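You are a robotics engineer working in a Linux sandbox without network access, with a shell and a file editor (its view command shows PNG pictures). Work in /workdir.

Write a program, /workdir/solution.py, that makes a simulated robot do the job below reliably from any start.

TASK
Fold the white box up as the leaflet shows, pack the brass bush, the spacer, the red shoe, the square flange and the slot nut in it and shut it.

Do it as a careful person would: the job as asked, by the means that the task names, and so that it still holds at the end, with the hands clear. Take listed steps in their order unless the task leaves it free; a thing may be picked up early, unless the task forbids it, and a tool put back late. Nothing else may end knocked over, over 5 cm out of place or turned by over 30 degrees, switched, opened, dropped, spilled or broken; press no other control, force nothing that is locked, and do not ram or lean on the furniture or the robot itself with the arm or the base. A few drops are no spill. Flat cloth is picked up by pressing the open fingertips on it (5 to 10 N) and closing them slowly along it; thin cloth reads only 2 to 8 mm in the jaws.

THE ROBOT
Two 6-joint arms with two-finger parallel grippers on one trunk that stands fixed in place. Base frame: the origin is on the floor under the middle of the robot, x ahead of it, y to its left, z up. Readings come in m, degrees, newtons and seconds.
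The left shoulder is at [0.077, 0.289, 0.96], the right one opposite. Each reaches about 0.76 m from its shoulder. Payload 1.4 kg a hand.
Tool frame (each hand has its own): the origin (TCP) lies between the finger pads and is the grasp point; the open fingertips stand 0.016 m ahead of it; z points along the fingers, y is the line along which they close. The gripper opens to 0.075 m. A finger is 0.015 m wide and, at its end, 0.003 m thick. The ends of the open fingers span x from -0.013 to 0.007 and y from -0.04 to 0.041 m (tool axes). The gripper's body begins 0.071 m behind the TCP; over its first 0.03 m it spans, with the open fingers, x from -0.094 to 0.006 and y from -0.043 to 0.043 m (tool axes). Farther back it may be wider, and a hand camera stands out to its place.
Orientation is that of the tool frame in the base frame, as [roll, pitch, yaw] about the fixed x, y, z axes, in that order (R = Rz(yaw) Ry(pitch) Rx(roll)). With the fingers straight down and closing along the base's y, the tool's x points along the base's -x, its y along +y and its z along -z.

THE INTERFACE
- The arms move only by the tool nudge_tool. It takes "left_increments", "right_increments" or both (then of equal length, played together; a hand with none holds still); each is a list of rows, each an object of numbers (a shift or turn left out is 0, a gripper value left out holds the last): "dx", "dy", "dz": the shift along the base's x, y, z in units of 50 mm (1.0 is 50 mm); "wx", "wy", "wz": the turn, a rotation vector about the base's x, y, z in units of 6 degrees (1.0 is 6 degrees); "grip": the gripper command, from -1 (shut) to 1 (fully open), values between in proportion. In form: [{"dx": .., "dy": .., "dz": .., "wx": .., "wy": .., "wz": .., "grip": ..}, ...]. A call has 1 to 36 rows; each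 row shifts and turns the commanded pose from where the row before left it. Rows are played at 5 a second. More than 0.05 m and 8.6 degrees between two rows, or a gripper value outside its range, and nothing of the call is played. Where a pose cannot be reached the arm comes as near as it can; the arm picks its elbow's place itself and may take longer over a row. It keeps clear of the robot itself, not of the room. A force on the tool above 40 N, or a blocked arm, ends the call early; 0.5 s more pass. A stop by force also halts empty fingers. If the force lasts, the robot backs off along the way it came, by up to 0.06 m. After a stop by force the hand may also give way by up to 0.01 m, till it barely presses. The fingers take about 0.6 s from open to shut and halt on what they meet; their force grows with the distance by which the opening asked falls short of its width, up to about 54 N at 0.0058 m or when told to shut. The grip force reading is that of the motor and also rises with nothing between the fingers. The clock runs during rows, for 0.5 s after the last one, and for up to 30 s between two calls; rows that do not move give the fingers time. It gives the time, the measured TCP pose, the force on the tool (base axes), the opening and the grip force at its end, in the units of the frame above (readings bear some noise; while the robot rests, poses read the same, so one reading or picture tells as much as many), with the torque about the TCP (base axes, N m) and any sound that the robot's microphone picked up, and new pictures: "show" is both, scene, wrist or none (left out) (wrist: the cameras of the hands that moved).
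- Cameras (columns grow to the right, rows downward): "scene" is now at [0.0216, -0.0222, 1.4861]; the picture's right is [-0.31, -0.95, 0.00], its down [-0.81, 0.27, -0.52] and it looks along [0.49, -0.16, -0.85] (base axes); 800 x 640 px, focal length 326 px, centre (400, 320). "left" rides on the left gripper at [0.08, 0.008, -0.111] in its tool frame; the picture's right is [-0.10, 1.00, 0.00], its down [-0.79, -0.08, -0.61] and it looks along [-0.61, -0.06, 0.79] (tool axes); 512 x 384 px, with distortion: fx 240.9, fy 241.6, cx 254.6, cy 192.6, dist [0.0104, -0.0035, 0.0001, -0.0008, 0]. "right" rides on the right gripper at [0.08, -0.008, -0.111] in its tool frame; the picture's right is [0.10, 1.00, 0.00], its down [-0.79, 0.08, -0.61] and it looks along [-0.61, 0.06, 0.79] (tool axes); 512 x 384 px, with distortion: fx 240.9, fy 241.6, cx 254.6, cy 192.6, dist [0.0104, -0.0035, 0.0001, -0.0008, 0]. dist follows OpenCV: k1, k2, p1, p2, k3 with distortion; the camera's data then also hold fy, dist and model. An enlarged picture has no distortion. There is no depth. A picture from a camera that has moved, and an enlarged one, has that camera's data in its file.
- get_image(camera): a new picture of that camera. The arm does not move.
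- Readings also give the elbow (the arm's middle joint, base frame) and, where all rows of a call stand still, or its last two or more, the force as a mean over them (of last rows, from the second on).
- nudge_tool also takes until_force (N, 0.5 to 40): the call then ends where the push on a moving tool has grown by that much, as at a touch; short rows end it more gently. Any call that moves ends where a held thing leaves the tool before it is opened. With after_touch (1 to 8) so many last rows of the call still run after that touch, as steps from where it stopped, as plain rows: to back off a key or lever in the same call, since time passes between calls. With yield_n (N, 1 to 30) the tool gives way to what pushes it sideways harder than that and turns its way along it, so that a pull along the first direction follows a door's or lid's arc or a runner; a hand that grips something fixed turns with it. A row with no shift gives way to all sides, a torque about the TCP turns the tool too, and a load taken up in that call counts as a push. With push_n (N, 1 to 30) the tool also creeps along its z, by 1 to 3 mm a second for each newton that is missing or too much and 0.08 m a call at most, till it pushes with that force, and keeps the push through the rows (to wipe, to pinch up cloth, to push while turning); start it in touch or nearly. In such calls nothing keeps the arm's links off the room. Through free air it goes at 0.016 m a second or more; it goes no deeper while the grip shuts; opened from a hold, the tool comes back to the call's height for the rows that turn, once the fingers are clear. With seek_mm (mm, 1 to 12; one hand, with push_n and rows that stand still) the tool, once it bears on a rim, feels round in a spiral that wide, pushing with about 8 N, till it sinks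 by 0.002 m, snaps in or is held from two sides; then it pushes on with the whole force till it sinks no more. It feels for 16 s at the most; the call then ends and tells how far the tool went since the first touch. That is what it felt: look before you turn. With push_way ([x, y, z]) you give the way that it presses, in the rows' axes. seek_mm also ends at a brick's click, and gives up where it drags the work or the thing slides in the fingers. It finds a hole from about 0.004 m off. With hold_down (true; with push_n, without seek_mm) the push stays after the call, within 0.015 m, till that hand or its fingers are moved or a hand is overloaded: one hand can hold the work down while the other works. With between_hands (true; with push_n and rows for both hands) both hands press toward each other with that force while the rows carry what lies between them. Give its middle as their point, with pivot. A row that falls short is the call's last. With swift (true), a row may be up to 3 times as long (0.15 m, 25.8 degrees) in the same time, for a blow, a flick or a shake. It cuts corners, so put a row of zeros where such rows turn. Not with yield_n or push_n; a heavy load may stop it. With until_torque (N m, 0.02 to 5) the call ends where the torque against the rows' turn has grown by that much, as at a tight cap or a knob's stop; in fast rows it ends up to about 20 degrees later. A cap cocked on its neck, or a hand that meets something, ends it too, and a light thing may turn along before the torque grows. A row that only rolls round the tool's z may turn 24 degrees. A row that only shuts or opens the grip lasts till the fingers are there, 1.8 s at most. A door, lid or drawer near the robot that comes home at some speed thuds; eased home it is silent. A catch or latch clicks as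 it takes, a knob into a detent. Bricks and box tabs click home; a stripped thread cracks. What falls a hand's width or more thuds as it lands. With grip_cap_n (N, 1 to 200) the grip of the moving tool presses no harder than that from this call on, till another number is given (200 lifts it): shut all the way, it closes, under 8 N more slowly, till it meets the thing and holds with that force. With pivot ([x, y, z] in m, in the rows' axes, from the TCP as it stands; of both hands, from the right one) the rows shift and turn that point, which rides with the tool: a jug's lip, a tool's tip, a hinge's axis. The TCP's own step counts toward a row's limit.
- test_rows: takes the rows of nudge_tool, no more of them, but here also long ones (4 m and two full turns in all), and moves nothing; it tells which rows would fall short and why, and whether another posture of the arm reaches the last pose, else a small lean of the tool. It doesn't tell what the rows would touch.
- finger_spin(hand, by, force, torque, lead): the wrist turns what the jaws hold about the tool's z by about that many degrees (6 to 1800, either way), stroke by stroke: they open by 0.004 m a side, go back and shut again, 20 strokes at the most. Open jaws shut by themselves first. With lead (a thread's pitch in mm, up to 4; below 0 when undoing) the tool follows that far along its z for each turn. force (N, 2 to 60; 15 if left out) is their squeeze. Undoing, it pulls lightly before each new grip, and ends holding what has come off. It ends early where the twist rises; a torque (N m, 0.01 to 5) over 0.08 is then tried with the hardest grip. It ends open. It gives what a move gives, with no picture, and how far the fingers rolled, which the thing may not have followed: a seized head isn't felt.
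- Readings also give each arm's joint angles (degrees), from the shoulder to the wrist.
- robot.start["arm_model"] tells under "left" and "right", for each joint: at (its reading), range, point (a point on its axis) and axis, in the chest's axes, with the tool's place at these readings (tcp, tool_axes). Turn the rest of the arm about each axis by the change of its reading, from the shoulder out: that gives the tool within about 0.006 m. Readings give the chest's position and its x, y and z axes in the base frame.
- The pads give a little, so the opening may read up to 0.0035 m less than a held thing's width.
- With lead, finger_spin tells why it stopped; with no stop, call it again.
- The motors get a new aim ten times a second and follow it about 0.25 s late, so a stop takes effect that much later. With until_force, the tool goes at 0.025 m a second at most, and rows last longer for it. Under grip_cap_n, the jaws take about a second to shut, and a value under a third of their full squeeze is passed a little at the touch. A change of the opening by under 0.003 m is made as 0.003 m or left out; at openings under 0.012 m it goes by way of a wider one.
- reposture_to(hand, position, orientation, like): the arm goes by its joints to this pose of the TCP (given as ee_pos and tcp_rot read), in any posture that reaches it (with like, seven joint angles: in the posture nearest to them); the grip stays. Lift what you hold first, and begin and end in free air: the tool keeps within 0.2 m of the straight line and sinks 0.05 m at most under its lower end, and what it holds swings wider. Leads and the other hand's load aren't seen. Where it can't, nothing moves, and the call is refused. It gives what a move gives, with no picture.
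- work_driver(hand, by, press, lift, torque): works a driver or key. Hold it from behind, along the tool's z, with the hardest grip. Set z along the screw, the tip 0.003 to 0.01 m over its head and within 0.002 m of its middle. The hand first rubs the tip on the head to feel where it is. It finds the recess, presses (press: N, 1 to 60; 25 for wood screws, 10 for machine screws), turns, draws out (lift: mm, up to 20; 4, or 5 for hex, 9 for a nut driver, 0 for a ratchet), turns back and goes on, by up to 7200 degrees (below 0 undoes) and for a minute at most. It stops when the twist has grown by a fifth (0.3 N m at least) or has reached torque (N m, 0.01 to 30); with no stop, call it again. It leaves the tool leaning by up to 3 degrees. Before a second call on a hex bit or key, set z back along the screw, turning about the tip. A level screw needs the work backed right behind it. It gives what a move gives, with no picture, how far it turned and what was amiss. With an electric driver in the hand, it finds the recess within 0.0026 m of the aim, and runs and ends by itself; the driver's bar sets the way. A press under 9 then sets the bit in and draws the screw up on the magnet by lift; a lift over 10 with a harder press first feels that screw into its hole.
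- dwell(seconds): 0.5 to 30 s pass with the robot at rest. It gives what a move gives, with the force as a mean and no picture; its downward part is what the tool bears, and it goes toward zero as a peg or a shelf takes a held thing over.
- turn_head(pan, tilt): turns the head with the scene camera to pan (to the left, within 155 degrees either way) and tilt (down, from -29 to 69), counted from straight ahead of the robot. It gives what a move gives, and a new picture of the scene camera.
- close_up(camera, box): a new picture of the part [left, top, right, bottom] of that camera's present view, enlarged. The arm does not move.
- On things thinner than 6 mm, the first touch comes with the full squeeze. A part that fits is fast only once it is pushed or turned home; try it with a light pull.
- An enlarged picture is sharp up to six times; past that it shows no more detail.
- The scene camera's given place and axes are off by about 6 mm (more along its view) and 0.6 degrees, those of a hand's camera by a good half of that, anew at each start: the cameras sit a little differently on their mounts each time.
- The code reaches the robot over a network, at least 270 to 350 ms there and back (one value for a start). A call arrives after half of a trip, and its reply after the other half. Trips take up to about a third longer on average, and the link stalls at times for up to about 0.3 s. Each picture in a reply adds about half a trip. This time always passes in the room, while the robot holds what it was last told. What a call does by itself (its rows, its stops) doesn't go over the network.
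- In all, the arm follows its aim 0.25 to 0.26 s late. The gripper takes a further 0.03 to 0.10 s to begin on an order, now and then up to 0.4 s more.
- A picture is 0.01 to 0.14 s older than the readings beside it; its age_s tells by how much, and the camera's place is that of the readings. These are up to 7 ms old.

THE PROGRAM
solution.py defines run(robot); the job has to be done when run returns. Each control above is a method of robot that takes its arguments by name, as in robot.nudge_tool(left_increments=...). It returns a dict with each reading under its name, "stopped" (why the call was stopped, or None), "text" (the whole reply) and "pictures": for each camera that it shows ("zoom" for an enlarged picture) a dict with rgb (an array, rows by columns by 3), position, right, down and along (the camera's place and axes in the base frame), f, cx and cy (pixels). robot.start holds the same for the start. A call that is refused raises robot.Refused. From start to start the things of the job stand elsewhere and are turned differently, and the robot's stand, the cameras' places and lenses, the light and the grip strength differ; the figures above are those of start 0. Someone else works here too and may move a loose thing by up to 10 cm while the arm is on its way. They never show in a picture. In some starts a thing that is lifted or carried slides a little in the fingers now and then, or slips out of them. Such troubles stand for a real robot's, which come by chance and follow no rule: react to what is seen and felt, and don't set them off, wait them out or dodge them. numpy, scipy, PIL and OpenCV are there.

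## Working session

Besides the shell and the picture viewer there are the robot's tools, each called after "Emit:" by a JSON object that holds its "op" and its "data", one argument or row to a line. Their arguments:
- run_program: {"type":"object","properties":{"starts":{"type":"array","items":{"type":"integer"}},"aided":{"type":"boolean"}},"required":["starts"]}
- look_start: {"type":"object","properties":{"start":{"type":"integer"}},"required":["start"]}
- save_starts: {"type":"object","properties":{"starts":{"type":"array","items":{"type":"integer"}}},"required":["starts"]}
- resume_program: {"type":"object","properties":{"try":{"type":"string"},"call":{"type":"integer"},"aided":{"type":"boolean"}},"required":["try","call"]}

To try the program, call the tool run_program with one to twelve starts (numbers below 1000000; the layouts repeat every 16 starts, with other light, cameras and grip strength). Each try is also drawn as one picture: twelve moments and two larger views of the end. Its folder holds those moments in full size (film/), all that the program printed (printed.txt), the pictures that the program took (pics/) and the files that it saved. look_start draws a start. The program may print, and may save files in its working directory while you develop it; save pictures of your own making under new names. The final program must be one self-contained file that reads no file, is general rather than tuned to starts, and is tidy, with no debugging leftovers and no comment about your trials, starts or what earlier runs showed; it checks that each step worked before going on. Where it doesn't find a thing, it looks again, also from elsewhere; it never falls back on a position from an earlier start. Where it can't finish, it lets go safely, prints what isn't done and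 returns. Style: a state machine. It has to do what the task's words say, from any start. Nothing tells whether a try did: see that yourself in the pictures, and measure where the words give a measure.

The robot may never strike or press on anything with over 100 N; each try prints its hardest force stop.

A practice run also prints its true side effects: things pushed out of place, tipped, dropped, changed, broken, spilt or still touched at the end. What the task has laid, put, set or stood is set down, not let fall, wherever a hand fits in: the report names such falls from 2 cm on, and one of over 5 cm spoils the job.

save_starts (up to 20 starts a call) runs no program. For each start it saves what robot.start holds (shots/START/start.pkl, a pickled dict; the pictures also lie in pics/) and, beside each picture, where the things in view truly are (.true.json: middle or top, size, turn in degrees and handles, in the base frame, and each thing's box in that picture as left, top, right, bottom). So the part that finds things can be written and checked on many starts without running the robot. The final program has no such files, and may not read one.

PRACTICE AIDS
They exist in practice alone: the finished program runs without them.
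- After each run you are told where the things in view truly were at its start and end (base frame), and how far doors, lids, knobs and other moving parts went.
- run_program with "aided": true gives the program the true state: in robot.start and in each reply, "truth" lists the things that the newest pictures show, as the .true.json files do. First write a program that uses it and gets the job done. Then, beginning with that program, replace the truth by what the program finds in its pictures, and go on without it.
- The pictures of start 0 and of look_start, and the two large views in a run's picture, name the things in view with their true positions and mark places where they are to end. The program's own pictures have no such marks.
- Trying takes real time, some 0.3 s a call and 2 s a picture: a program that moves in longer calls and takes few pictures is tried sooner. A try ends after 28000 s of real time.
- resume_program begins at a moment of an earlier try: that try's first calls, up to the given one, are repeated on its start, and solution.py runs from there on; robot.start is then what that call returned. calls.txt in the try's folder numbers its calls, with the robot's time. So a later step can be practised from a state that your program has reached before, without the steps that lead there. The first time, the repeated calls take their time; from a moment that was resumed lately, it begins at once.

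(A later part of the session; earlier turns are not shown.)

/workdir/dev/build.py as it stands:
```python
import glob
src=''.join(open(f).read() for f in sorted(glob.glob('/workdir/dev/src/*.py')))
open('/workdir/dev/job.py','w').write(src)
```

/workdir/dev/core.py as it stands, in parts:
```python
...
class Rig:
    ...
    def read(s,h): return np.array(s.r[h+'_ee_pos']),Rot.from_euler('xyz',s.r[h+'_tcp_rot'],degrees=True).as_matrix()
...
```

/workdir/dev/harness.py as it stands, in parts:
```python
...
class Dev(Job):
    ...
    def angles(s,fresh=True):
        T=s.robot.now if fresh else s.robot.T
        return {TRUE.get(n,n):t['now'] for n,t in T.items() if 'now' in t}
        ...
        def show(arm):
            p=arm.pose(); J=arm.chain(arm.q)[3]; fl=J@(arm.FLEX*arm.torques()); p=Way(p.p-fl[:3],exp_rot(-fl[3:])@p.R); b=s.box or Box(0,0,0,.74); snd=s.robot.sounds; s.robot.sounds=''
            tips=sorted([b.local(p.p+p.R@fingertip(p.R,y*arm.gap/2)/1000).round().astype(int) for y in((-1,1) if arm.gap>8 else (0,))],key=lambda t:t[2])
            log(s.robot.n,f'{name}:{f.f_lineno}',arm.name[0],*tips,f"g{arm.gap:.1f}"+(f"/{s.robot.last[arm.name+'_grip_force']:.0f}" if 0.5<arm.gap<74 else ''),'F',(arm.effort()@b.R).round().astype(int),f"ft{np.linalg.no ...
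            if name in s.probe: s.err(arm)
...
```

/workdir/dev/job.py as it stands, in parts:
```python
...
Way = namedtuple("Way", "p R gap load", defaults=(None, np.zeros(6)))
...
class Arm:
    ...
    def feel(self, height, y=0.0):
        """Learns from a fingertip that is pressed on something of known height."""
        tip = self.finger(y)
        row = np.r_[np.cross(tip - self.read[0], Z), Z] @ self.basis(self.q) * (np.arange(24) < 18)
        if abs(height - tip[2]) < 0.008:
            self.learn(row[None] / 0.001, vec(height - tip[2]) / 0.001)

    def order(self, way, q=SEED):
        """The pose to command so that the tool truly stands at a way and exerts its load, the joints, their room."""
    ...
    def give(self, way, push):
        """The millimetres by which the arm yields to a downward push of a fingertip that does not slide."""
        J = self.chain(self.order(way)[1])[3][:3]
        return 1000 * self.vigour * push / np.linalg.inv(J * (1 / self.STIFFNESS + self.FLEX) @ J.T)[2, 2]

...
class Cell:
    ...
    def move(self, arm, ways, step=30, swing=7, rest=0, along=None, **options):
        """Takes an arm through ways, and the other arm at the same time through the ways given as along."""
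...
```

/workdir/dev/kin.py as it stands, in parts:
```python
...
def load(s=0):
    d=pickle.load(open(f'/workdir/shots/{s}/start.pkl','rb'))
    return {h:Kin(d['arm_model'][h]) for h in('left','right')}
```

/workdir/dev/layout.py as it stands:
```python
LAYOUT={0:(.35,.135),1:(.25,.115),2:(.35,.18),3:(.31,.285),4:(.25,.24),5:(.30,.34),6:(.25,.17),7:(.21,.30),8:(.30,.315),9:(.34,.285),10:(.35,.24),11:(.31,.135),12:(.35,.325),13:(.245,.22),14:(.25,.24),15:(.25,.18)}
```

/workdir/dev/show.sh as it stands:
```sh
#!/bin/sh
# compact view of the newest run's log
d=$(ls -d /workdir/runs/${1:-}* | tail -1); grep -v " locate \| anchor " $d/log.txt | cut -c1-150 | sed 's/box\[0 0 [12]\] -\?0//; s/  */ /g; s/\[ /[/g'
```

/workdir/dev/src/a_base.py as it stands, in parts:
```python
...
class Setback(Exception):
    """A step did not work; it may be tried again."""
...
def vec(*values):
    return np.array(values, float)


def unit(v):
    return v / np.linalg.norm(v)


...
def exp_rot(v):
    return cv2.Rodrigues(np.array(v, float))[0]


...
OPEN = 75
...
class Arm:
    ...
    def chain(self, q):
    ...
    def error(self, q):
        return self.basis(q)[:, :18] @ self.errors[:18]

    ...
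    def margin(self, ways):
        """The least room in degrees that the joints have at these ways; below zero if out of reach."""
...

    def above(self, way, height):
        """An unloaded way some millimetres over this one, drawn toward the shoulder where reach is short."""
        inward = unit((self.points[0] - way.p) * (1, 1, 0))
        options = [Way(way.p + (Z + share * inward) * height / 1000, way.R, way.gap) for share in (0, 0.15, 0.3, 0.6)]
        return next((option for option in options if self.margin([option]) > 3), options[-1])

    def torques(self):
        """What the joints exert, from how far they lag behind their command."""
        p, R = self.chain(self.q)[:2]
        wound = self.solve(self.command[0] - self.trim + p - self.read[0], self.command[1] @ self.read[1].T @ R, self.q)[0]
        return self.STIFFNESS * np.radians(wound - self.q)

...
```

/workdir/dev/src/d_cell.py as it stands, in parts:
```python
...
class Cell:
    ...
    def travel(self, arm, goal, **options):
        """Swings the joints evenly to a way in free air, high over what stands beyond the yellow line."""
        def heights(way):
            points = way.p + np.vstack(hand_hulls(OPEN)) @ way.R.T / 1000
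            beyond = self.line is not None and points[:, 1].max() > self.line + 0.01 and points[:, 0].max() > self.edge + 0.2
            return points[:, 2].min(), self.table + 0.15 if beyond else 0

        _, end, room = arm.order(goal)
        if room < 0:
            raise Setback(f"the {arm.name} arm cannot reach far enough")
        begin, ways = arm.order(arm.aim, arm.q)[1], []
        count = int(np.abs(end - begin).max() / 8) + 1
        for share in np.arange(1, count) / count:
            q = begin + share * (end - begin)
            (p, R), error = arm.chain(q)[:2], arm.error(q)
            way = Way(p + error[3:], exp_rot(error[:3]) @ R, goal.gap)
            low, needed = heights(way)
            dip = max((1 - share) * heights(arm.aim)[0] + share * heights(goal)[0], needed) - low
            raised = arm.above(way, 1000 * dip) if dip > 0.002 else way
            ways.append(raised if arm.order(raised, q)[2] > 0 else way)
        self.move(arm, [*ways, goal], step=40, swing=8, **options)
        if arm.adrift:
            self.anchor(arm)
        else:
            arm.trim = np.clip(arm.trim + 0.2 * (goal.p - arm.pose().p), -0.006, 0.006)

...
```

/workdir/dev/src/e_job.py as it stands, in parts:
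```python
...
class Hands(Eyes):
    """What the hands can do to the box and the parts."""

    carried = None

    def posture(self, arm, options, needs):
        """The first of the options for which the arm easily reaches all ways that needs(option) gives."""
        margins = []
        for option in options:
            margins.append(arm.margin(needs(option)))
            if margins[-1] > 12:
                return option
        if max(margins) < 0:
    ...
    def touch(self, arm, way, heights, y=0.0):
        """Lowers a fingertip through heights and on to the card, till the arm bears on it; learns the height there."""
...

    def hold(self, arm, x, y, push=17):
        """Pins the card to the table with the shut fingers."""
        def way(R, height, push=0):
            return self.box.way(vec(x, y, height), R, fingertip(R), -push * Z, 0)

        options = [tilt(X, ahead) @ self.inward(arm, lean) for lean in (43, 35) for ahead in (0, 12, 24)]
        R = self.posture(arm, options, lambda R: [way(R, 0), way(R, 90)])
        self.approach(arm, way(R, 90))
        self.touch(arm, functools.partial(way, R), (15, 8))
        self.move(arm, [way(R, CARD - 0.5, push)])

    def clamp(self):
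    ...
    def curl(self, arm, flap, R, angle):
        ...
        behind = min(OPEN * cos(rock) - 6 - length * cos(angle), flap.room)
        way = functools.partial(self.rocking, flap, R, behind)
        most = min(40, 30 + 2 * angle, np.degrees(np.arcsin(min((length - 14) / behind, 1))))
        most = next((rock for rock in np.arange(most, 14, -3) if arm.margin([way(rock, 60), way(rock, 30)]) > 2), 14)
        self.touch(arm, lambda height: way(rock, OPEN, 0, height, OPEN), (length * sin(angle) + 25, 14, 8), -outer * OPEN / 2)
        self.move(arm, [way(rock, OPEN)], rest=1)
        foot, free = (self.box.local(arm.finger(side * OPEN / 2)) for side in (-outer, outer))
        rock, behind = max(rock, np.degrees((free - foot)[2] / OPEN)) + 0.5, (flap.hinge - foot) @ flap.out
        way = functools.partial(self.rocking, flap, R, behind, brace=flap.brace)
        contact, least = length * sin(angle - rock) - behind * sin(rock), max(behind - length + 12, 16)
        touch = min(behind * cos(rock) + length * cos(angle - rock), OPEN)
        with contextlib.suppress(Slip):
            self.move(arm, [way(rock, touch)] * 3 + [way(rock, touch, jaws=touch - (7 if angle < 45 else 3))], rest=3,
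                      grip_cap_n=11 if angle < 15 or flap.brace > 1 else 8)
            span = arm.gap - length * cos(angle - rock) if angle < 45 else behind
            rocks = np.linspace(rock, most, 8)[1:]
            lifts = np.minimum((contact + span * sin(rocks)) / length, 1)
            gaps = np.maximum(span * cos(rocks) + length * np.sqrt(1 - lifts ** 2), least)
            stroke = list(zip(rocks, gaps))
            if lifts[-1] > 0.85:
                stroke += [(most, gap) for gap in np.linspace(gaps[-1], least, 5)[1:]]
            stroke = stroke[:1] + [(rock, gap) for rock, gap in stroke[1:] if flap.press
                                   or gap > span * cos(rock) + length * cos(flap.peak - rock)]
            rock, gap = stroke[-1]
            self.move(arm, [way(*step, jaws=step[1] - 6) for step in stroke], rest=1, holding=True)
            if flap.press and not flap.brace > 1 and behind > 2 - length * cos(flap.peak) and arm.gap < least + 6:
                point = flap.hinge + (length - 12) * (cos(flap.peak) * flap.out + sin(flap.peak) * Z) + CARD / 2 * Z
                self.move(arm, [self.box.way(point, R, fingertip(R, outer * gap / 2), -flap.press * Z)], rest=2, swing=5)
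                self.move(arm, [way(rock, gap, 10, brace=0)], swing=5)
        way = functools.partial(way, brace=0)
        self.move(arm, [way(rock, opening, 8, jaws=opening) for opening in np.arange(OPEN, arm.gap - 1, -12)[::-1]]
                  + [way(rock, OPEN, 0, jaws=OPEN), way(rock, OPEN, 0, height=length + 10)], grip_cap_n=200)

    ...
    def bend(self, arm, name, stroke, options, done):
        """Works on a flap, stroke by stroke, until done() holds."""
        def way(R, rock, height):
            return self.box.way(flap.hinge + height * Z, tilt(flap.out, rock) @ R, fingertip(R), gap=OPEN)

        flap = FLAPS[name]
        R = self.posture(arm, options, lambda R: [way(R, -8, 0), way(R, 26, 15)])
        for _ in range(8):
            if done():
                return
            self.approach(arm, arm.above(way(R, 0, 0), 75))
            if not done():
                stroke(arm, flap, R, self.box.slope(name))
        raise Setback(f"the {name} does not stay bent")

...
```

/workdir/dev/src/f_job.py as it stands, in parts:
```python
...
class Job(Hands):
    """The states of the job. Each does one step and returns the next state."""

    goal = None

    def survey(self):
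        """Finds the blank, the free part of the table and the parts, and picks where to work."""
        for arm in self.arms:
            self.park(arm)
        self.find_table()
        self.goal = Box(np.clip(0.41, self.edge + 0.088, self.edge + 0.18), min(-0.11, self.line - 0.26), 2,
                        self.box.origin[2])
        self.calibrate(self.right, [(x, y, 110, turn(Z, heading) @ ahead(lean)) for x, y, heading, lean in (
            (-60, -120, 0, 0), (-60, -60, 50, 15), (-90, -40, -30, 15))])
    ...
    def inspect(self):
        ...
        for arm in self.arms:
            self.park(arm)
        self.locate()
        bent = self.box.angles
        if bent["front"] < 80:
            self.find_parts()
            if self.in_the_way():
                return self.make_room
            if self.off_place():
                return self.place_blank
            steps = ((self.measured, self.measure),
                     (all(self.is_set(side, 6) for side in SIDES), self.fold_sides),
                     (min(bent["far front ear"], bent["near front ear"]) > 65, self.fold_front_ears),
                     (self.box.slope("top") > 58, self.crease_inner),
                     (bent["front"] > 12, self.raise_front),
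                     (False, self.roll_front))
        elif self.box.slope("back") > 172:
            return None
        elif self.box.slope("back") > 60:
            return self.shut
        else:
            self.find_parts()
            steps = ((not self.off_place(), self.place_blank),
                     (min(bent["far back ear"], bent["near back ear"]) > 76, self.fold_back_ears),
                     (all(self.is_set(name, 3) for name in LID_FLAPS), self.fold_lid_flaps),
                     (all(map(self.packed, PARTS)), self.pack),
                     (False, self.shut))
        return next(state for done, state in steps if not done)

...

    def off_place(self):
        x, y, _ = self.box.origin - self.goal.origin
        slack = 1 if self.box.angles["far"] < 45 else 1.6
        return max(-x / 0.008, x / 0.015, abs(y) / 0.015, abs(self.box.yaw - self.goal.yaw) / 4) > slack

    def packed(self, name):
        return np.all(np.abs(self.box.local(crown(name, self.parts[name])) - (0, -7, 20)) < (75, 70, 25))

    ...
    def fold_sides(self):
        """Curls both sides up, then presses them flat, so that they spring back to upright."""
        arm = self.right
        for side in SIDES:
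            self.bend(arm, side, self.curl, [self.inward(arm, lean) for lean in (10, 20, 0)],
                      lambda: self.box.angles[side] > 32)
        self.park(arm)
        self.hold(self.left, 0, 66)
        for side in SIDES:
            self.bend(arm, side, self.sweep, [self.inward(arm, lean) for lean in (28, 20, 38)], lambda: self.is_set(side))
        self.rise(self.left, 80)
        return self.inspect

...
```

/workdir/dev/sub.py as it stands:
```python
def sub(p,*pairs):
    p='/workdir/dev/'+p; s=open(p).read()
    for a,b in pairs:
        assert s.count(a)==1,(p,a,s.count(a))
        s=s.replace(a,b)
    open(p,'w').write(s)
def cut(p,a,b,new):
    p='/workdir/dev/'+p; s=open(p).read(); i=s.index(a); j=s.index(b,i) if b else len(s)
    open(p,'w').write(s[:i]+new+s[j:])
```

Emit:
{"op": "resume_program", "data": {
  "try": "094_start1",
  "call": 125,
  "aided": true
}}

```text
start 1: the program ran to its end; ended at 410 s after 54 calls; force stops 0; side effects: none; picture: runs/098_start1/film.png
truly, at the start (base frame, m): white box middle [0.419, -0.306, 0.741], turned 168.0 degrees; brass bush middle [0.586, -0.112, 0.75], turned -172.0 degrees; white box inside top [0.419, -0.308, 0.743], turned 168.0 degrees; spacer middle [0.608, 0.077, 0.748], turned -112.0 degrees; red shoe middle [0.462, 0.112, 0.749], turned -104.0 degrees; square flange middle [0.448, -0.062, 0.748], turned -89.0 degrees; slot nut middle [0.492, 0.02, 0.75], turned 65.0 degrees; white box right side middle [0.31, -0.283, 0.741], turned to 0.0 degrees (shut 90.0, open 0.0); white box right back ear middle [0.288, -0.386, 0.741], turned to 0.0 degrees (shut 90.0, open 0.0); white box back wall middle [0.397, -0.41, 0.741], turned to -0.0 degrees (shut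 90.0, open 0.0); white box right front ear middle [0.333, -0.178, 0.741], turned to -0.0 degrees (shut 90.0, open 0.0); white box front wall middle [0.441, -0.202, 0.741], turned to -0.0 degrees (shut 90.0, open 0.0); black collet nut middle [0.339, 0.429, 0.752], turned 0.0 degrees; black collet nut middle [0.339, 0.344, 0.752], turned 0.0 degrees; white box wall top middle [0.447, -0.175, 0.741], turned to -0.0 degrees (shut 90.0, open 0.0); white box left side middle [0.528, -0.329, 0.741], turned to 0.0 degrees (shut 90.0, open 0.0)
truly, at the end (base frame, m): white box middle [0.438, -0.152, 0.741], turned 177.0 degrees; brass bush middle [0.308, 0.102, 0.75], turned 144.0 degrees; white box inside top [0.438, -0.154, 0.743], turned 177.0 degrees; spacer middle [0.405, 0.103, 0.748], turned -115.0 degrees; red shoe middle [0.462, 0.112, 0.749], turned -104.0 degrees; square flange middle [0.525, 0.101, 0.748], turned -21.0 degrees; slot nut middle [0.361, 0.103, 0.75], turned 179.0 degrees; white box right side middle [0.334, -0.146, 0.759], turned to 44.0 degrees (shut 90.0, open 0.0); white box right back ear middle [0.328, -0.252, 0.759], turned to 0.3 degrees (shut 90.0, open 0.0); white box back wall middle [0.432, -0.258, 0.741], turned to -0.0 degrees (shut 90.0, open 0.0); white box right front ear middle [0.341, -0.039, 0.759], turned to 0.3 degrees (shut 90.0, open 0.0); white box right lid wing middle [0.325, -0.356, 0.742], turned to 0.4 degrees (shut 90.0, open 0.0); white box front wall middle [0.444, -0.046, 0.742], turned to 0.1 degrees (shut 90.0, open 0.0); white box lid middle [0.426, -0.359, 0.741], turned to 0.0 degrees (shut 90.0, open 0.0); white box wall top middle [0.446, -0.018, 0.742], turned to 0.0 degrees (shut 90.0, open 0.0); white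 box left side middle [0.544, -0.159, 0.756], turned to 35.5 degrees (shut 90.0, open 0.0)
truly, parts that move: white box right side turns from 90 (shut) to 0 (open) degrees: 0 at the start, 0 to 44.5 on the way, 44 at the end; white box right back ear turns from 90 (shut) to 0 (open) degrees: 0 at the start, 0 to 0.3 on the way, 0.3 at the end; white box back wall turns from 90 (shut) to 0 (open) degrees: -0 at the start, -0 to 0.2 on the way, -0 at the end; white box right front ear turns from 90 (shut) to 0 (open) degrees: -0 at the start, -0 to 0.3 on the way, 0.3 at the end; white box front wall turns from 90 (shut) to 0 (open) degrees: -0 at the start, -0 to 0.6 on the way, 0.1 at the end; white box wall top turns from 90 (shut) to 0 (open) degrees: -0 at the start, -0 to -0 on the way, 0 at the end; white box left side turns from 90 (shut) to 0 (open) degrees: 0 at the start, 0 to 72.9 on the way, 35.5 at the end; white box lid flap turns from 90 (shut) to 0 (open) degrees: 0.4 at the start, 0.4 to 0.4 on the way, 0.4 at the end
SETBACK fold_sides the right arm cannot reach far enough
SETBACK recover the right arm cannot reach far enough
```

```bash
cd /workdir; dev/show.sh | grep -v "touch:\|curl:87\|curl:88\|transfer:\|== inspect" | grep -v "^[0-9]* [a-z_]*:[0-9]* .* ft[0-9]* *$" | cut -c1-135
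```

```text
== fold_sides 125 296.2
131 curl:893 r [80 -48 4] [128 -48 35] g57.3/6 F [-11 0 -9] ft16 box[3 0 1] -0 far=44 
132 curl:899 r [70 -48 54] [134 -48 92] g74.9 F [-7 0 10] ft2 box[-4 0 1] -0 far=18 
139 curl:893 r [76 -49 7] [111 -50 39] g48.6/6 F [-13 0 -9] ft15 box[-3 0 1] 0 far=73 
140 curl:899 r [66 -50 57] [123 -49 104] g74.6 F [-6 0 6] ft2 box[-11 1 1] 0 far=37 
148 curl:893 r [-71 -51 5] [-120 -51 34] g56.3/0 F [5 1 -16] ft19 box[5 0 1] 0 
149 curl:899 r [-66 -51 57] [-130 -50 95] g74.6 F [1 0 3] ft2 box[5 0 1] 0 
156 curl:893 r [-76 -52 5] [-121 -52 32] g52.8/0 F [6 1 -15] ft17 box[5 -1 1] 0 near=8 far=36 
157 curl:899 r [-69 -50 56] [-133 -50 94] g74.9 F [3 0 5] ft3 box[5 -1 1] 0 
165 curl:893 r [-73 -50 3] [-111 -50 36] g50.9/0 F [-1 0 -1] ft2 box[12 -1 1] -1 near=26 STOP:row 8 (right hand): the held thing left t
166 curl:899 r [-60 -50 52] [-119 -51 98] g74.9 F [1 0 5] ft3 box[14 0 1] -1 
177 curl:893 r [-74 -51 10] [-103 -51 36] g38.7/0 F [-1 0 -1] ft1 box[20 0 1] -0 near=44 STOP:row 8 (right hand): the held thing left t
SETBACK the right arm cannot reach far enough
== recover 177 407.7
178 let_go:1063 r [-68 -52 5] [-107 -51 40] g52.8/0 F [-1 0 -1] ft2 box[20 0 1] -0 
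SETBACK the right arm cannot reach far enough
end {'near': 44.0, 'near back ear': 0.3, 'back': -0.0, 'near front ear': 0.3, 'near wing': 0.4, 'front': 0.1, 'lid': 0.0, 'top': 0.0, '
```

```bash
cd /workdir; python3 - <<'E'
import sys; sys.path.insert(0,'/workdir/dev')
from harness import *
S=pickle.load(open('runs/098_start1/saves.pkl','rb')); d=pickle.loads(S[177][1]); a=d['right']
print(a.q,a.range.T,a.aim.p*1000,a.order(a.aim,a.q)[1:],a.order(a.aim)[1:])
for h in(10,30,50,80,110):
    w=Way(a.aim.p+Z*h/1000,a.aim.R); print(h,a.order(w,a.q)[1:], (w.p+a.BULK@w.R.T)[:,0].min())
E
grep -n "1[67][0-9] " runs/098_start1/log.txt | cut -c1-170
```

```text
[ 15.7  59.7  75.8  84.6  67.5 -74.5] [[-148.  -88.    2.  -88.    2. -118.]
 [ 173.  118.  175.   88.  178.  118.]] [ 340. -196.  773.] (array([ 15.7,  59.8,  75.6,  84.3,  67.5, -74.6]), np.float64(3.681172586861578)) (array([ 15.7,  59.8,  75.7,  84.2,  67.5, -74.6]), np.float64(3.7530078858979437))
10 (array([ 15.7,  58.5,  75.5,  85.6,  67.5, -74.6]), np.float64(2.361774378186567)) 0.34821719114142063
30 (array([ 15.7,  56.2,  75.1,  88. ,  67.5, -74.6]), -1.0) 0.34821719114142063
50 (array([ 15.6,  54. ,  74.3,  88. ,  67.5, -74.6]), -1.0) 0.34821719114142063
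80 (array([ 15.6,  51.2,  71.9,  88. ,  67.5, -74.7]), -1.0) 0.34821719114142063
110 (array([ 15.6,  49.3,  67.4,  88. ,  67.5, -74.7]), -1.0) 0.34821719114142063
30:160 touch:800 r [-141  -50   -1] [-66 -49   4] g74.9 F [ 1  0 -9] ft11    
31:161 touch:800 r [-141  -50   -1] [-66 -50   4] g74.9 F [  2  -1 -16] ft21    
32:162 curl:874 r [-142  -51   -2] [-68 -50   3] g74.2 F [ -3   1 -18] ft23    
33:163 curl:881 r [-141  -51   -2] [-78 -51   0] g63.0/7 F [  3   1 -13] ft24 box[-5  1  1] 0   
34:165 curl:893 r [-73 -50   3] [-111  -50   36] g50.9/0 F [-1  0 -1] ft2 box[12 -1  1] -1 near=26  STOP:row 8 (right hand): the held thing left the tool; the comma KEYS:
35:166 curl:899 r [-60 -50  52] [-119  -51   98] g74.9 F [1 0 5] ft3 box[14  0  1] -1   
36:168 anchor right [ 4.5  0.1 -4.4  0.2 -1.1  0.7] [ 0.2 -0.1 -0.8 -0.1 -0.1  0.3] 1.0
37:169 locate [ 418. -151.  740.] -2.8  
38:170 touch:800 r [-138  -50   -1] [-63 -50   3] g74.9 F [ 1  0 -9] ft7    
39:171 touch:800 r [-138  -50   -1] [-63 -50   4] g74.9 F [  2  -1 -17] ft13    
40:172 curl:874 r [-138  -51   -2] [-64 -51   2] g74.6 F [ -3   1 -17] ft20    
41:173 curl:881 r [-133  -52   -1] [-73 -51   1] g59.5/8 F [  2   1 -16] ft15 box[-4  0  1] -0   
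42:177 curl:893 r [-74 -51  10] [-103  -51   36] g38.7/0 F [-1  0 -1] ft1 box[20  0  1] -0 near=44  STOP:row 8 (right hand): the held thing left the tool; the comma KEYS:
44:== recover 177 407.7
45:178 let_go:1063 r [-68 -52   5] [-107  -51   40] g52.8/0 F [-1  0 -1] ft2 box[20  0  1] -0   
```

```bash
cd /workdir; python3 - <<'E'
exec(open('dev/sub.py').read())
cut('src/a_base.py','    def above(','    def torques(','''    def way_at(self, q, gap=None):
        (p, R), error = self.chain(q)[:2], self.error(q)
        return Way(p + error[3:], exp_rot(error[:3]) @ R, gap)

    def above(self, way, height):
        """An unloaded way some millimetres over this one; drawn toward the shoulder or leaning where joints run out."""
        inward = unit((self.points[0] - way.p) * (1, 1, 0))
        for share in (0, 0.15, 0.3):
            option = Way(way.p + (Z + share * inward) * height / 1000, way.R, way.gap)
            if self.margin([option]) > 3:
                return option
        q = self.order(way)[1]
        for _ in range(6):
            miss = way.p + Z * height / 1000 - self.way_at(q).p
            q[:3] += np.degrees(np.linalg.lstsq(self.chain(q)[3][:3, :3], miss, rcond=0.05)[0])
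            q = np.clip(q, np.maximum(self.range[:, 0] + 4, vec(-180, -180, 24, -180, -180, -180)), self.range[:, 1] - 4)
        return self.way_at(q, way.gap)

''')
sub('src/d_cell.py',('''            (p, R), error = arm.chain(q)[:2], arm.error(q)
            way = Way(p + error[3:], exp_rot(error[:3]) @ R, goal.gap)
''','''            way = arm.way_at(q, goal.gap)
'''))
sub('src/e_job.py',('''way(rock, OPEN, 0, height=length + 10)], grip_cap_n=200)''','''way(rock / 2, OPEN, 0, height=length + 10)], grip_cap_n=200)'''),
('''            if not done():
                stroke(''','''            if self.off_place(3):
                raise Setback("the box has left its place")
            if not done():
                stroke('''),
('''    carried = None
''','''    carried = goal = None

    def off_place(self, slack):
        x, y, _ = self.box.origin - self.goal.origin
        return max(-x / 0.008, x / 0.015, abs(y) / 0.015, abs(self.box.yaw - self.goal.yaw) / 4) > slack
'''))
cut('src/f_job.py','    def off_place(','    def packed(','')
sub('src/f_job.py',('''    goal = None

''',''),('if self.off_place():','if self.off_place(1 if bent["far"] < 25 else 1.6):'),('(not self.off_place(), self','(not self.off_place(1.6), self'))
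E
```

```text
(no output)
```

Emit:
{"op": "resume_program", "data": {
  "try": "094_start1",
  "call": 125,
  "aided": true
}}

```text
start 1: the program ran to its end; ended at 522 s after 105 calls; force stops 0; side effects: sample box is still touched; picture: runs/099_start1/film.png
truly, at the start (base frame, m): white box middle [0.419, -0.306, 0.741], turned 168.0 degrees; brass bush middle [0.586, -0.112, 0.75], turned -172.0 degrees; white box inside top [0.419, -0.308, 0.743], turned 168.0 degrees; spacer middle [0.608, 0.077, 0.748], turned -112.0 degrees; red shoe middle [0.462, 0.112, 0.749], turned -104.0 degrees; square flange middle [0.448, -0.062, 0.748], turned -89.0 degrees; slot nut middle [0.492, 0.02, 0.75], turned 65.0 degrees; white box right side middle [0.31, -0.283, 0.741], turned to 0.0 degrees (shut 90.0, open 0.0); white box right back ear middle [0.288, -0.386, 0.741], turned to 0.0 degrees (shut 90.0, open 0.0); white box back wall middle [0.397, -0.41, 0.741], turned to -0.0 degrees (shut 90.0, open 0.0); white box right front ear middle [0.333, -0.178, 0.741], turned to -0.0 degrees (shut 90.0, open 0.0); white box front wall middle [0.441, -0.202, 0.741], turned to -0.0 degrees (shut 90.0, open 0.0); black collet nut middle [0.339, 0.429, 0.752], turned 0.0 degrees; black collet nut middle [0.339, 0.344, 0.752], turned 0.0 degrees; white box wall top middle [0.447, -0.175, 0.741], turned to -0.0 degrees (shut 90.0, open 0.0); white box left side middle [0.528, -0.329, 0.741], turned to 0.0 degrees (shut 90.0, open 0.0)
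truly, at the end (base frame, m): white box middle [0.429, -0.167, 0.741], turned 176.0 degrees; brass bush middle [0.308, 0.102, 0.75], turned 144.0 degrees; white box inside top [0.429, -0.169, 0.743], turned 176.0 degrees; spacer middle [0.405, 0.103, 0.748], turned -115.0 degrees; red shoe middle [0.462, 0.112, 0.749], turned -104.0 degrees; square flange middle [0.525, 0.101, 0.748], turned -21.0 degrees; slot nut middle [0.361, 0.103, 0.75], turned 179.0 degrees; white box front wall middle [0.436, -0.061, 0.742], turned to 0.2 degrees (shut 90.0, open 0.0); white box wall top middle [0.437, -0.033, 0.742], turned to 0.1 degrees (shut 90.0, open 0.0); white box inner wall middle [0.439, -0.006, 0.742], turned to 0.0 degrees (shut 90.0, open 0.0); white box left front ear middle [0.538, -0.067, 0.76], turned to -0.6 degrees (shut 90.0, open 0.0); white box left side middle [0.531, -0.174, 0.76], turned to 50.3 degrees (shut 90.0, open 0.0); white box right front ear middle [0.333, -0.053, 0.76], turned to 0.2 degrees (shut 90.0, open 0.0); white box right side middle [0.326, -0.161, 0.76], turned to 48.2 degrees (shut 90.0, open 0.0); white box back wall middle [0.422, -0.273, 0.741], turned to -0.0 degrees (shut 90.0, open 0.0); white box left back ear middle [0.524, -0.279, 0.76], turned to 0.3 degrees (shut 90.0, open 0.0)
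truly, parts that move: white box right side turns from 90 (shut) to 0 (open) degrees: 0 at the start, 0 to 97.9 on the way, 48.2 at the end; white box right back ear turns from 90 (shut) to 0 (open) degrees: 0 at the start, 0 to 0.3 on the way, 0.3 at the end; white box back wall turns from 90 (shut) to 0 (open) degrees: -0 at the start, -0 to 0.2 on the way, -0 at the end; white box right front ear turns from 90 (shut) to 0 (open) degrees: -0 at the start, -0 to 0.3 on the way, 0.2 at the end; white box front wall turns from 90 (shut) to 0 (open) degrees: -0 at the start, -0 to 1 on the way, 0.2 at the end; white box wall top turns from 90 (shut) to 0 (open) degrees: -0 at the start, -0 to 0.1 on the way, 0.1 at the end; white box left side turns from 90 (shut) to 0 (open) degrees: 0 at the start, 0 to 94 on the way, 50.3 at the end; white box lid flap turns from 90 (shut) to 0 (open) degrees: 0.4 at the start, 0.4 to 0.4 on the way, 0.4 at the end
SETBACK fold_sides the box has left its place
SETBACK fold_sides the left hand does not find the card
```

```bash
cd /workdir; cat > dev/brief.sh <<'E'
#!/bin/sh
/workdir/dev/show.sh $1 | grep -v "touch:\|curl:87\|curl:88\|transfer:\|== inspect\| hand " | grep -v "^[0-9]* [a-z_]*:[0-9]* .* ft[0-9]* *$" | sed 's/KEYS.*//; s/\[[-0-9]* [-0-9]* [-0-9]*\] g/g/' | cut -c1-125
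E
chmod +x dev/brief.sh; dev/brief.sh
```

```text
== fold_sides 125 296.2
130 curl:896 r [140 -49 0] g64.6/12 F [-3 0 -17] ft17 box[4 0 1] -0 
131 curl:908 r [80 -48 4] g57.3/6 F [-12 0 -7] ft16 box[3 0 1] -0 far=44 
132 curl:914 r [70 -48 59] g74.6 F [-1 0 1] ft5 box[-3 0 1] -0 far=18 
137 curl:896 r [136 -51 -1] g66.9/8 F [-3 1 -15] ft18 box[3 0 1] -0 
141 curl:908 r [71 -51 4] g45.4/0 F [0 0 0] ft1 box[-14 1 1] -0 far=36 STOP:row 8 (right hand): the held thing left the tool;
142 curl:914 r [66 -50 61] g74.9 F [1 0 -3] ft3 box[-15 1 1] -0 
153 curl:914 r [-62 -47 58] g74.9 F [-1 -1 -4] ft4 box[2 0 1] 0 
158 curl:896 r [-140 -50 0] g64.3/10 F [3 0 -20] ft20 box[-4 0 1] 0 
159 curl:908 r [-76 -52 6] g55.7/5 F [6 1 -15] ft17 box[5 -1 1] 0 near=40 
160 curl:914 r [-66 -48 61] g74.9 F [-1 -1 -5] ft3 box[5 -1 1] 0 near=16 
165 curl:896 r [-137 -51 -1] g60.5/5 F [3 1 -15] ft12 box[-3 0 1] 0 
167 curl:908 r [-68 -49 2] g44.8/0 F [-2 0 0] ft1 box[17 -1 1] -1 near=29 far=35 STOP:row 8 (right hand): the held thing left
168 curl:914 r [-56 -48 52] g74.9 F [1 0 11] ft3 box[19 -1 1] -1 
175 curl:896 r [-130 -51 -1] g62.7/4 F [2 1 -17] ft9 box[-2 0 1] -0 near=30 
176 curl:908 r [-65 -51 8] g37.4/0 F [4 0 -19] ft16 box[10 -1 1] -1 near=98 
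177 curl:914 r [-58 -51 59] g74.9 F [-1 0 -2] ft3 box[10 -1 1] -1 near=49 
187 hold:830 l g0.0 F [-2 6 -13] ft16 box[1 -6 1] -0 
191 sweep:931 r [71 -56 19] g74.9 F [-7 2 -2] ft8 box[-14 0 1] -6 front=1 far=94 
192 sweep:932 r [71 -56 7] g74.9 F [-12 -1 -4] ft11 box[-15 0 1] -6 
193 sweep:933 r [106 -52 35] g74.9 F [0 1 -1] ft3 box[-20 1 1] -9 far=51 
SETBACK the box has left its place
== recover 196 450.1
197 let_go:1080 l [14 70 2] g14.1/0 F [0 1 0] ft2 box[2 0 1] -0 
199 let_go:1080 r [150 -26 76] g74.9 F [0 0 -1] ft3 box[2 0 1] -0 
== place_blank 204 468.0
210 hold:830 l g0.0 F [-1 4 -2] ft6 box[2 -3 1] 0 
214 drag:863 r g0.0 F [9 2 -15] ft17 box[17 -1 1] 10 front=0 
215 drag:865 r g0.0 F [-1 -1 -16] ft17 box[17 -1 1] 10 
== fold_sides 221 505.3
end {'front': 0.2, 'top': 0.1, 'inner': 0.0, 'far front ear': -0.6, 'far': 50.3, 'near front ear': 0.2, 'near': 48.2, 'back':
```

```bash
cd /workdir; sed -n '/^18[0-9] /,/^196/p;/== fold_sides 221/,$p' runs/099_start1/log.txt | cut -c1-140; sed -n '/^20[5-9] /,/^211/p' runs/099_start1/log.txt | cut -c1-140
```

```text
182 anchor left [-0.1  0.7  2.7  0.2  0.1  0.5] [-0.1  0.6  2.1  0.2  0.1  0.5] 1.0
183 locate [ 427. -152.  740.] -3.8  
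184 touch:815 l [ 1 61  3] g0.0 F [ 1 -3 -6] ft7 box[ 0 -2  1] -0   
185 touch:815 l [ 2 59  4] g0.0 F [ 1 -3 -8] ft11 box[ 1 -4  1] -0   
186 touch:815 l [ 3 58  4] g0.0 F [  2  -4 -10] ft13 box[ 1 -5  1] -0   
187 hold:830 l [ 7 57  5] g0.0 F [ -2   6 -13] ft16 box[ 1 -6  1] -0   
189 locate [ 428. -157.  740.] -4.2  
190 sweep:930 r [142 -51   7] [ 68 -51  17] g74.9 F [ 0  1 -1] ft2    
191 sweep:931 r [ 71 -56  19] [ -3 -55  23] g74.9 F [-7  2 -2] ft8 box[-14   0   1] -6 front=1 far=94  
192 sweep:932 r [ 71 -56   7] [ -4 -56  10] g74.9 F [-12  -1  -4] ft11 box[-15   0   1] -6   
193 sweep:933 r [106 -52  35] [ 32 -51  45] g74.9 F [ 0  1 -1] ft3 box[-20   1   1] -9 far=51  
196 locate [ 408. -155.  740.] -12.9  
== fold_sides 221 505.3
223 locate [ 426. -160.  740.] -3.2 box[0 0 2] 0 
224 touch:815 l [ 1 63  3] g0.0 F [ 1 -3 -6] ft11 box[ 1 -2  1] 0   
225 touch:815 l [ 2 61  3] g0.0 F [ 1 -4 -8] ft9 box[ 1 -3  1] 0   
226 touch:815 l [ 3 58  3] g0.0 F [ 1 -3 -9] ft12 box[ 2 -6  1] -1   
227 touch:815 l [ 8 50  4] g0.0 F [ 0  0 -7] ft7 box[ 3 -7  1] -1   
228 touch:815 l [12 47  4] g0.0 F [ 0  1 -8] ft9 box[ 3 -7  1] -1   
229 touch:815 l [15 43  4] g0.0 F [-1  2 -8] ft10 box[ 3 -7  1] -1   
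SETBACK the left hand does not find the card
end {'front': 0.2, 'top': 0.1, 'inner': 0.0, 'far front ear': -0.6, 'far': 50.3, 'near front ear': 0.2, 'near': 48.2, 'back': -0.0, 'far bac
206 locate [ 410. -155.  740.] -13.2  
207 touch:815 l [ 2 55  2] g0.0 F [ 1 -2 -7] ft11    
208 touch:815 l [ 2 55  3] g0.0 F [ 1 -3 -9] ft13 box[ 1 -2  1] 0   
209 touch:815 l [ 3 54  3] g0.0 F [  2  -4 -12] ft16 box[ 2 -3  1] 0   
210 hold:830 l [ 4 54  3] g0.0 F [-1  4 -2] ft6 box[ 2 -3  1] 0   
212 touch:815 r [   1 -238    2] g0.0 F [-1  0 -6] ft6 box[ 2 -3  1] 0   
213 touch:815 r [   1 -238    2] g0.0 F [ -1  -1 -12] ft14 box[ 2 -3  1] 0   
214 drag:863 r [  76 -227    2] g0.0 F [  9   2 -15] ft17 box[17 -1  1] 10 front=0  
215 drag:865 r [  82 -228    2] g0.0 F [ -1  -1 -16] ft17 box[17 -1  1] 10   
== inspect 217 496.4
220 locate [ 426. -160.  740.] -3.0 box[0 0 2] 0 
== fold_sides 221 505.3
223 locate [ 426. -160.  740.] -3.2 box[0 0 2] 0 
224 touch:815 l [ 1 63  3] g0.0 F [ 1 -3 -6] ft11 box[ 1 -2  1] 0   
225 touch:815 l [ 2 61  3] g0.0 F [ 1 -4 -8] ft9 box[ 1 -3  1] 0   
226 touch:815 l [ 3 58  3] g0.0 F [ 1 -3 -9] ft12 box[ 2 -6  1] -1   
227 touch:815 l [ 8 50  4] g0.0 F [ 0  0 -7] ft7 box[ 3 -7  1] -1   
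228 touch:815 l [12 47  4] g0.0 F [ 0  1 -8] ft9 box[ 3 -7  1] -1   
229 touch:815 l [15 43  4] g0.0 F [-1  2 -8] ft10 box[ 3 -7  1] -1   
SETBACK the left hand does not find the card
end {'front': 0.2, 'top': 0.1, 'inner': 0.0, 'far front ear': -0.6, 'far': 50.3, 'near front ear': 0.2, 'near': 48.2, 'back': -0.0, 'far bac
```

```bash
cd /workdir; python3 - <<'E'
exec(open('dev/sub.py').read())
sub('src/e_job.py',
('''        self.touch(arm, functools.partial(way, R), (15, 8))
        self.move(arm, [way(R, CARD - 0.5, push)])
''','''        deep = way(R, CARD - max(arm.give(way(R, CARD), 9), 4))
        self.move(arm, [way(R, 15), way(R, 8), deep, deep, way(R, CARD - 1, push)])
        if push > 10:
            arm.feel(self.table + CARD / 1000)
'''),
('def hold(self, arm, x, y, push=17):','def hold(self, arm, x, y, push=18):'),
('''grip_cap_n=11 if angle < 15 or flap.brace > 1 else 8)''','''grip_cap_n=11 if angle < 15 or angle > 35 and flap.brace > 1 else 8)'''),
('''        way = functools.partial(self.rocking, flap, R, behind, brace=flap.brace)
''','''        push = 17 + np.clip(arm.give(way(rock, OPEN), 10) - 5, 0, 4)
        way = functools.partial(self.rocking, flap, R, behind, brace=flap.brace, push=push)
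'''),
('way(rock, gap, 10, brace=0)','way(rock, gap, push=10, brace=0)'),
('way(rock, opening, 8, jaws=opening)','way(rock, opening, push=8, jaws=opening)'),
('way(rock, OPEN, 0, jaws=OPEN), way(rock / 2, OPEN, 0, height=length + 10)]','way(rock, OPEN, push=0, jaws=OPEN), way(rock / 2, OPEN, push=0, height=length + 10)]'))
sub('src/f_job.py',('self.box.angles[side] > 32)','self.box.angles[side] > 58)'))
E

```

```text
(no output)
```

Emit:
{"op": "resume_program", "data": {
  "try": "094_start1",
  "call": 125,
  "aided": true
}}

```text
start 1: the program ran to its end; ended at 927 s after 261 calls; force stops 0; side effects: sample box front is still touched; sample box roll is still touched; sample box inner is still touched; picture: runs/100_start1/film.png
truly, at the start (base frame, m): white box middle [0.419, -0.306, 0.741], turned 168.0 degrees; brass bush middle [0.586, -0.112, 0.75], turned -172.0 degrees; white box inside top [0.419, -0.308, 0.743], turned 168.0 degrees; spacer middle [0.608, 0.077, 0.748], turned -112.0 degrees; red shoe middle [0.462, 0.112, 0.749], turned -104.0 degrees; square flange middle [0.448, -0.062, 0.748], turned -89.0 degrees; slot nut middle [0.492, 0.02, 0.75], turned 65.0 degrees; white box right side middle [0.31, -0.283, 0.741], turned to 0.0 degrees (shut 90.0, open 0.0); white box right back ear middle [0.288, -0.386, 0.741], turned to 0.0 degrees (shut 90.0, open 0.0); white box back wall middle [0.397, -0.41, 0.741], turned to -0.0 degrees (shut 90.0, open 0.0); white box right front ear middle [0.333, -0.178, 0.741], turned to -0.0 degrees (shut 90.0, open 0.0); white box front wall middle [0.441, -0.202, 0.741], turned to -0.0 degrees (shut 90.0, open 0.0); black collet nut middle [0.339, 0.429, 0.752],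 turned 0.0 degrees; black collet nut middle [0.339, 0.344, 0.752], turned 0.0 degrees; white box wall top middle [0.447, -0.175, 0.741], turned to -0.0 degrees (shut 90.0, open 0.0); white box left side middle [0.528, -0.329, 0.741], turned to 0.0 degrees (shut 90.0, open 0.0)
truly, at the end (base frame, m): white box middle [0.298, 0.463, 0.962], turned -135.0 degrees; brass bush middle [0.308, 0.102, 0.75], turned 144.0 degrees; white box inside top [0.299, 0.462, 0.963], turned -135.0 degrees; spacer middle [0.405, 0.103, 0.748], turned -115.0 degrees; red shoe middle [0.462, 0.112, 0.749], turned -104.0 degrees; square flange middle [0.525, 0.101, 0.748], turned -21.0 degrees; slot nut middle [0.361, 0.103, 0.75], turned 179.0 degrees; white box inner wall middle [0.253, 0.505, 1.016], turned to 131.1 degrees (shut 90.0, open 0.0); white box wall top middle [0.239, 0.518, 1.027], turned to -6.8 degrees (shut 90.0, open 0.0); white box front wall middle [0.24, 0.519, 0.999], turned to 82.0 degrees (shut 90.0, open 0.0); white box left front ear middle [0.285, 0.554, 0.999], turned to 89.4 degrees (shut 90.0, open 0.0); white box right front ear middle [0.205, 0.475, 0.995], turned to 89.4 degrees (shut 90.0, open 0.0); white box left side middle [0.361, 0.52, 0.989], turned to 91.9 degrees (shut 90.0, open 0.0); white box right side middle [0.239, 0.399, 0.983], turned to 91.9 degrees (shut 90.0, open 0.0); white box back wall middle [0.372, 0.389, 0.945], turned to -1.3 degrees (shut 90.0, open 0.0); white box left back ear middle [0.442, 0.461, 0.975], turned to -35.0 degrees (shut 90.0, open 0.0)
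truly, parts that move: white box right side turns from 90 (shut) to 0 (open) degrees: 0 at the start, 0 to 161.5 on the way, 91.9 at the end; white box right back ear turns from 90 (shut) to 0 (open) degrees: 0 at the start, -78.8 to 0.4 on the way, -37.5 at the end; white box back wall turns from 90 (shut) to 0 (open) degrees: -0 at the start, -1.3 to 9.4 on the way, -1.3 at the end; white box right front ear turns from 90 (shut) to 0 (open) degrees: -0 at the start, -78.9 to 154.6 on the way, 89.4 at the end; white box front wall turns from 90 (shut) to 0 (open) degrees: -0 at the start, -8.3 to 87.5 on the way, 82 at the end; white box wall top turns from 90 (shut) to 0 (open) degrees: -0 at the start, -8.2 to 12.6 on the way, -6.8 at the end; white box left side turns from 90 (shut) to 0 (open) degrees: 0 at the start, 0 to 161.5 on the way, 91.9 at the end; white box lid flap turns from 90 (shut) to 0 (open) degrees: 0.4 at the start, 0.2 to 0.4 on the way, 0.2 at the end
SETBACK crease_inner the top does not stay bent
SETBACK place_blank the right arm cannot reach the box
```

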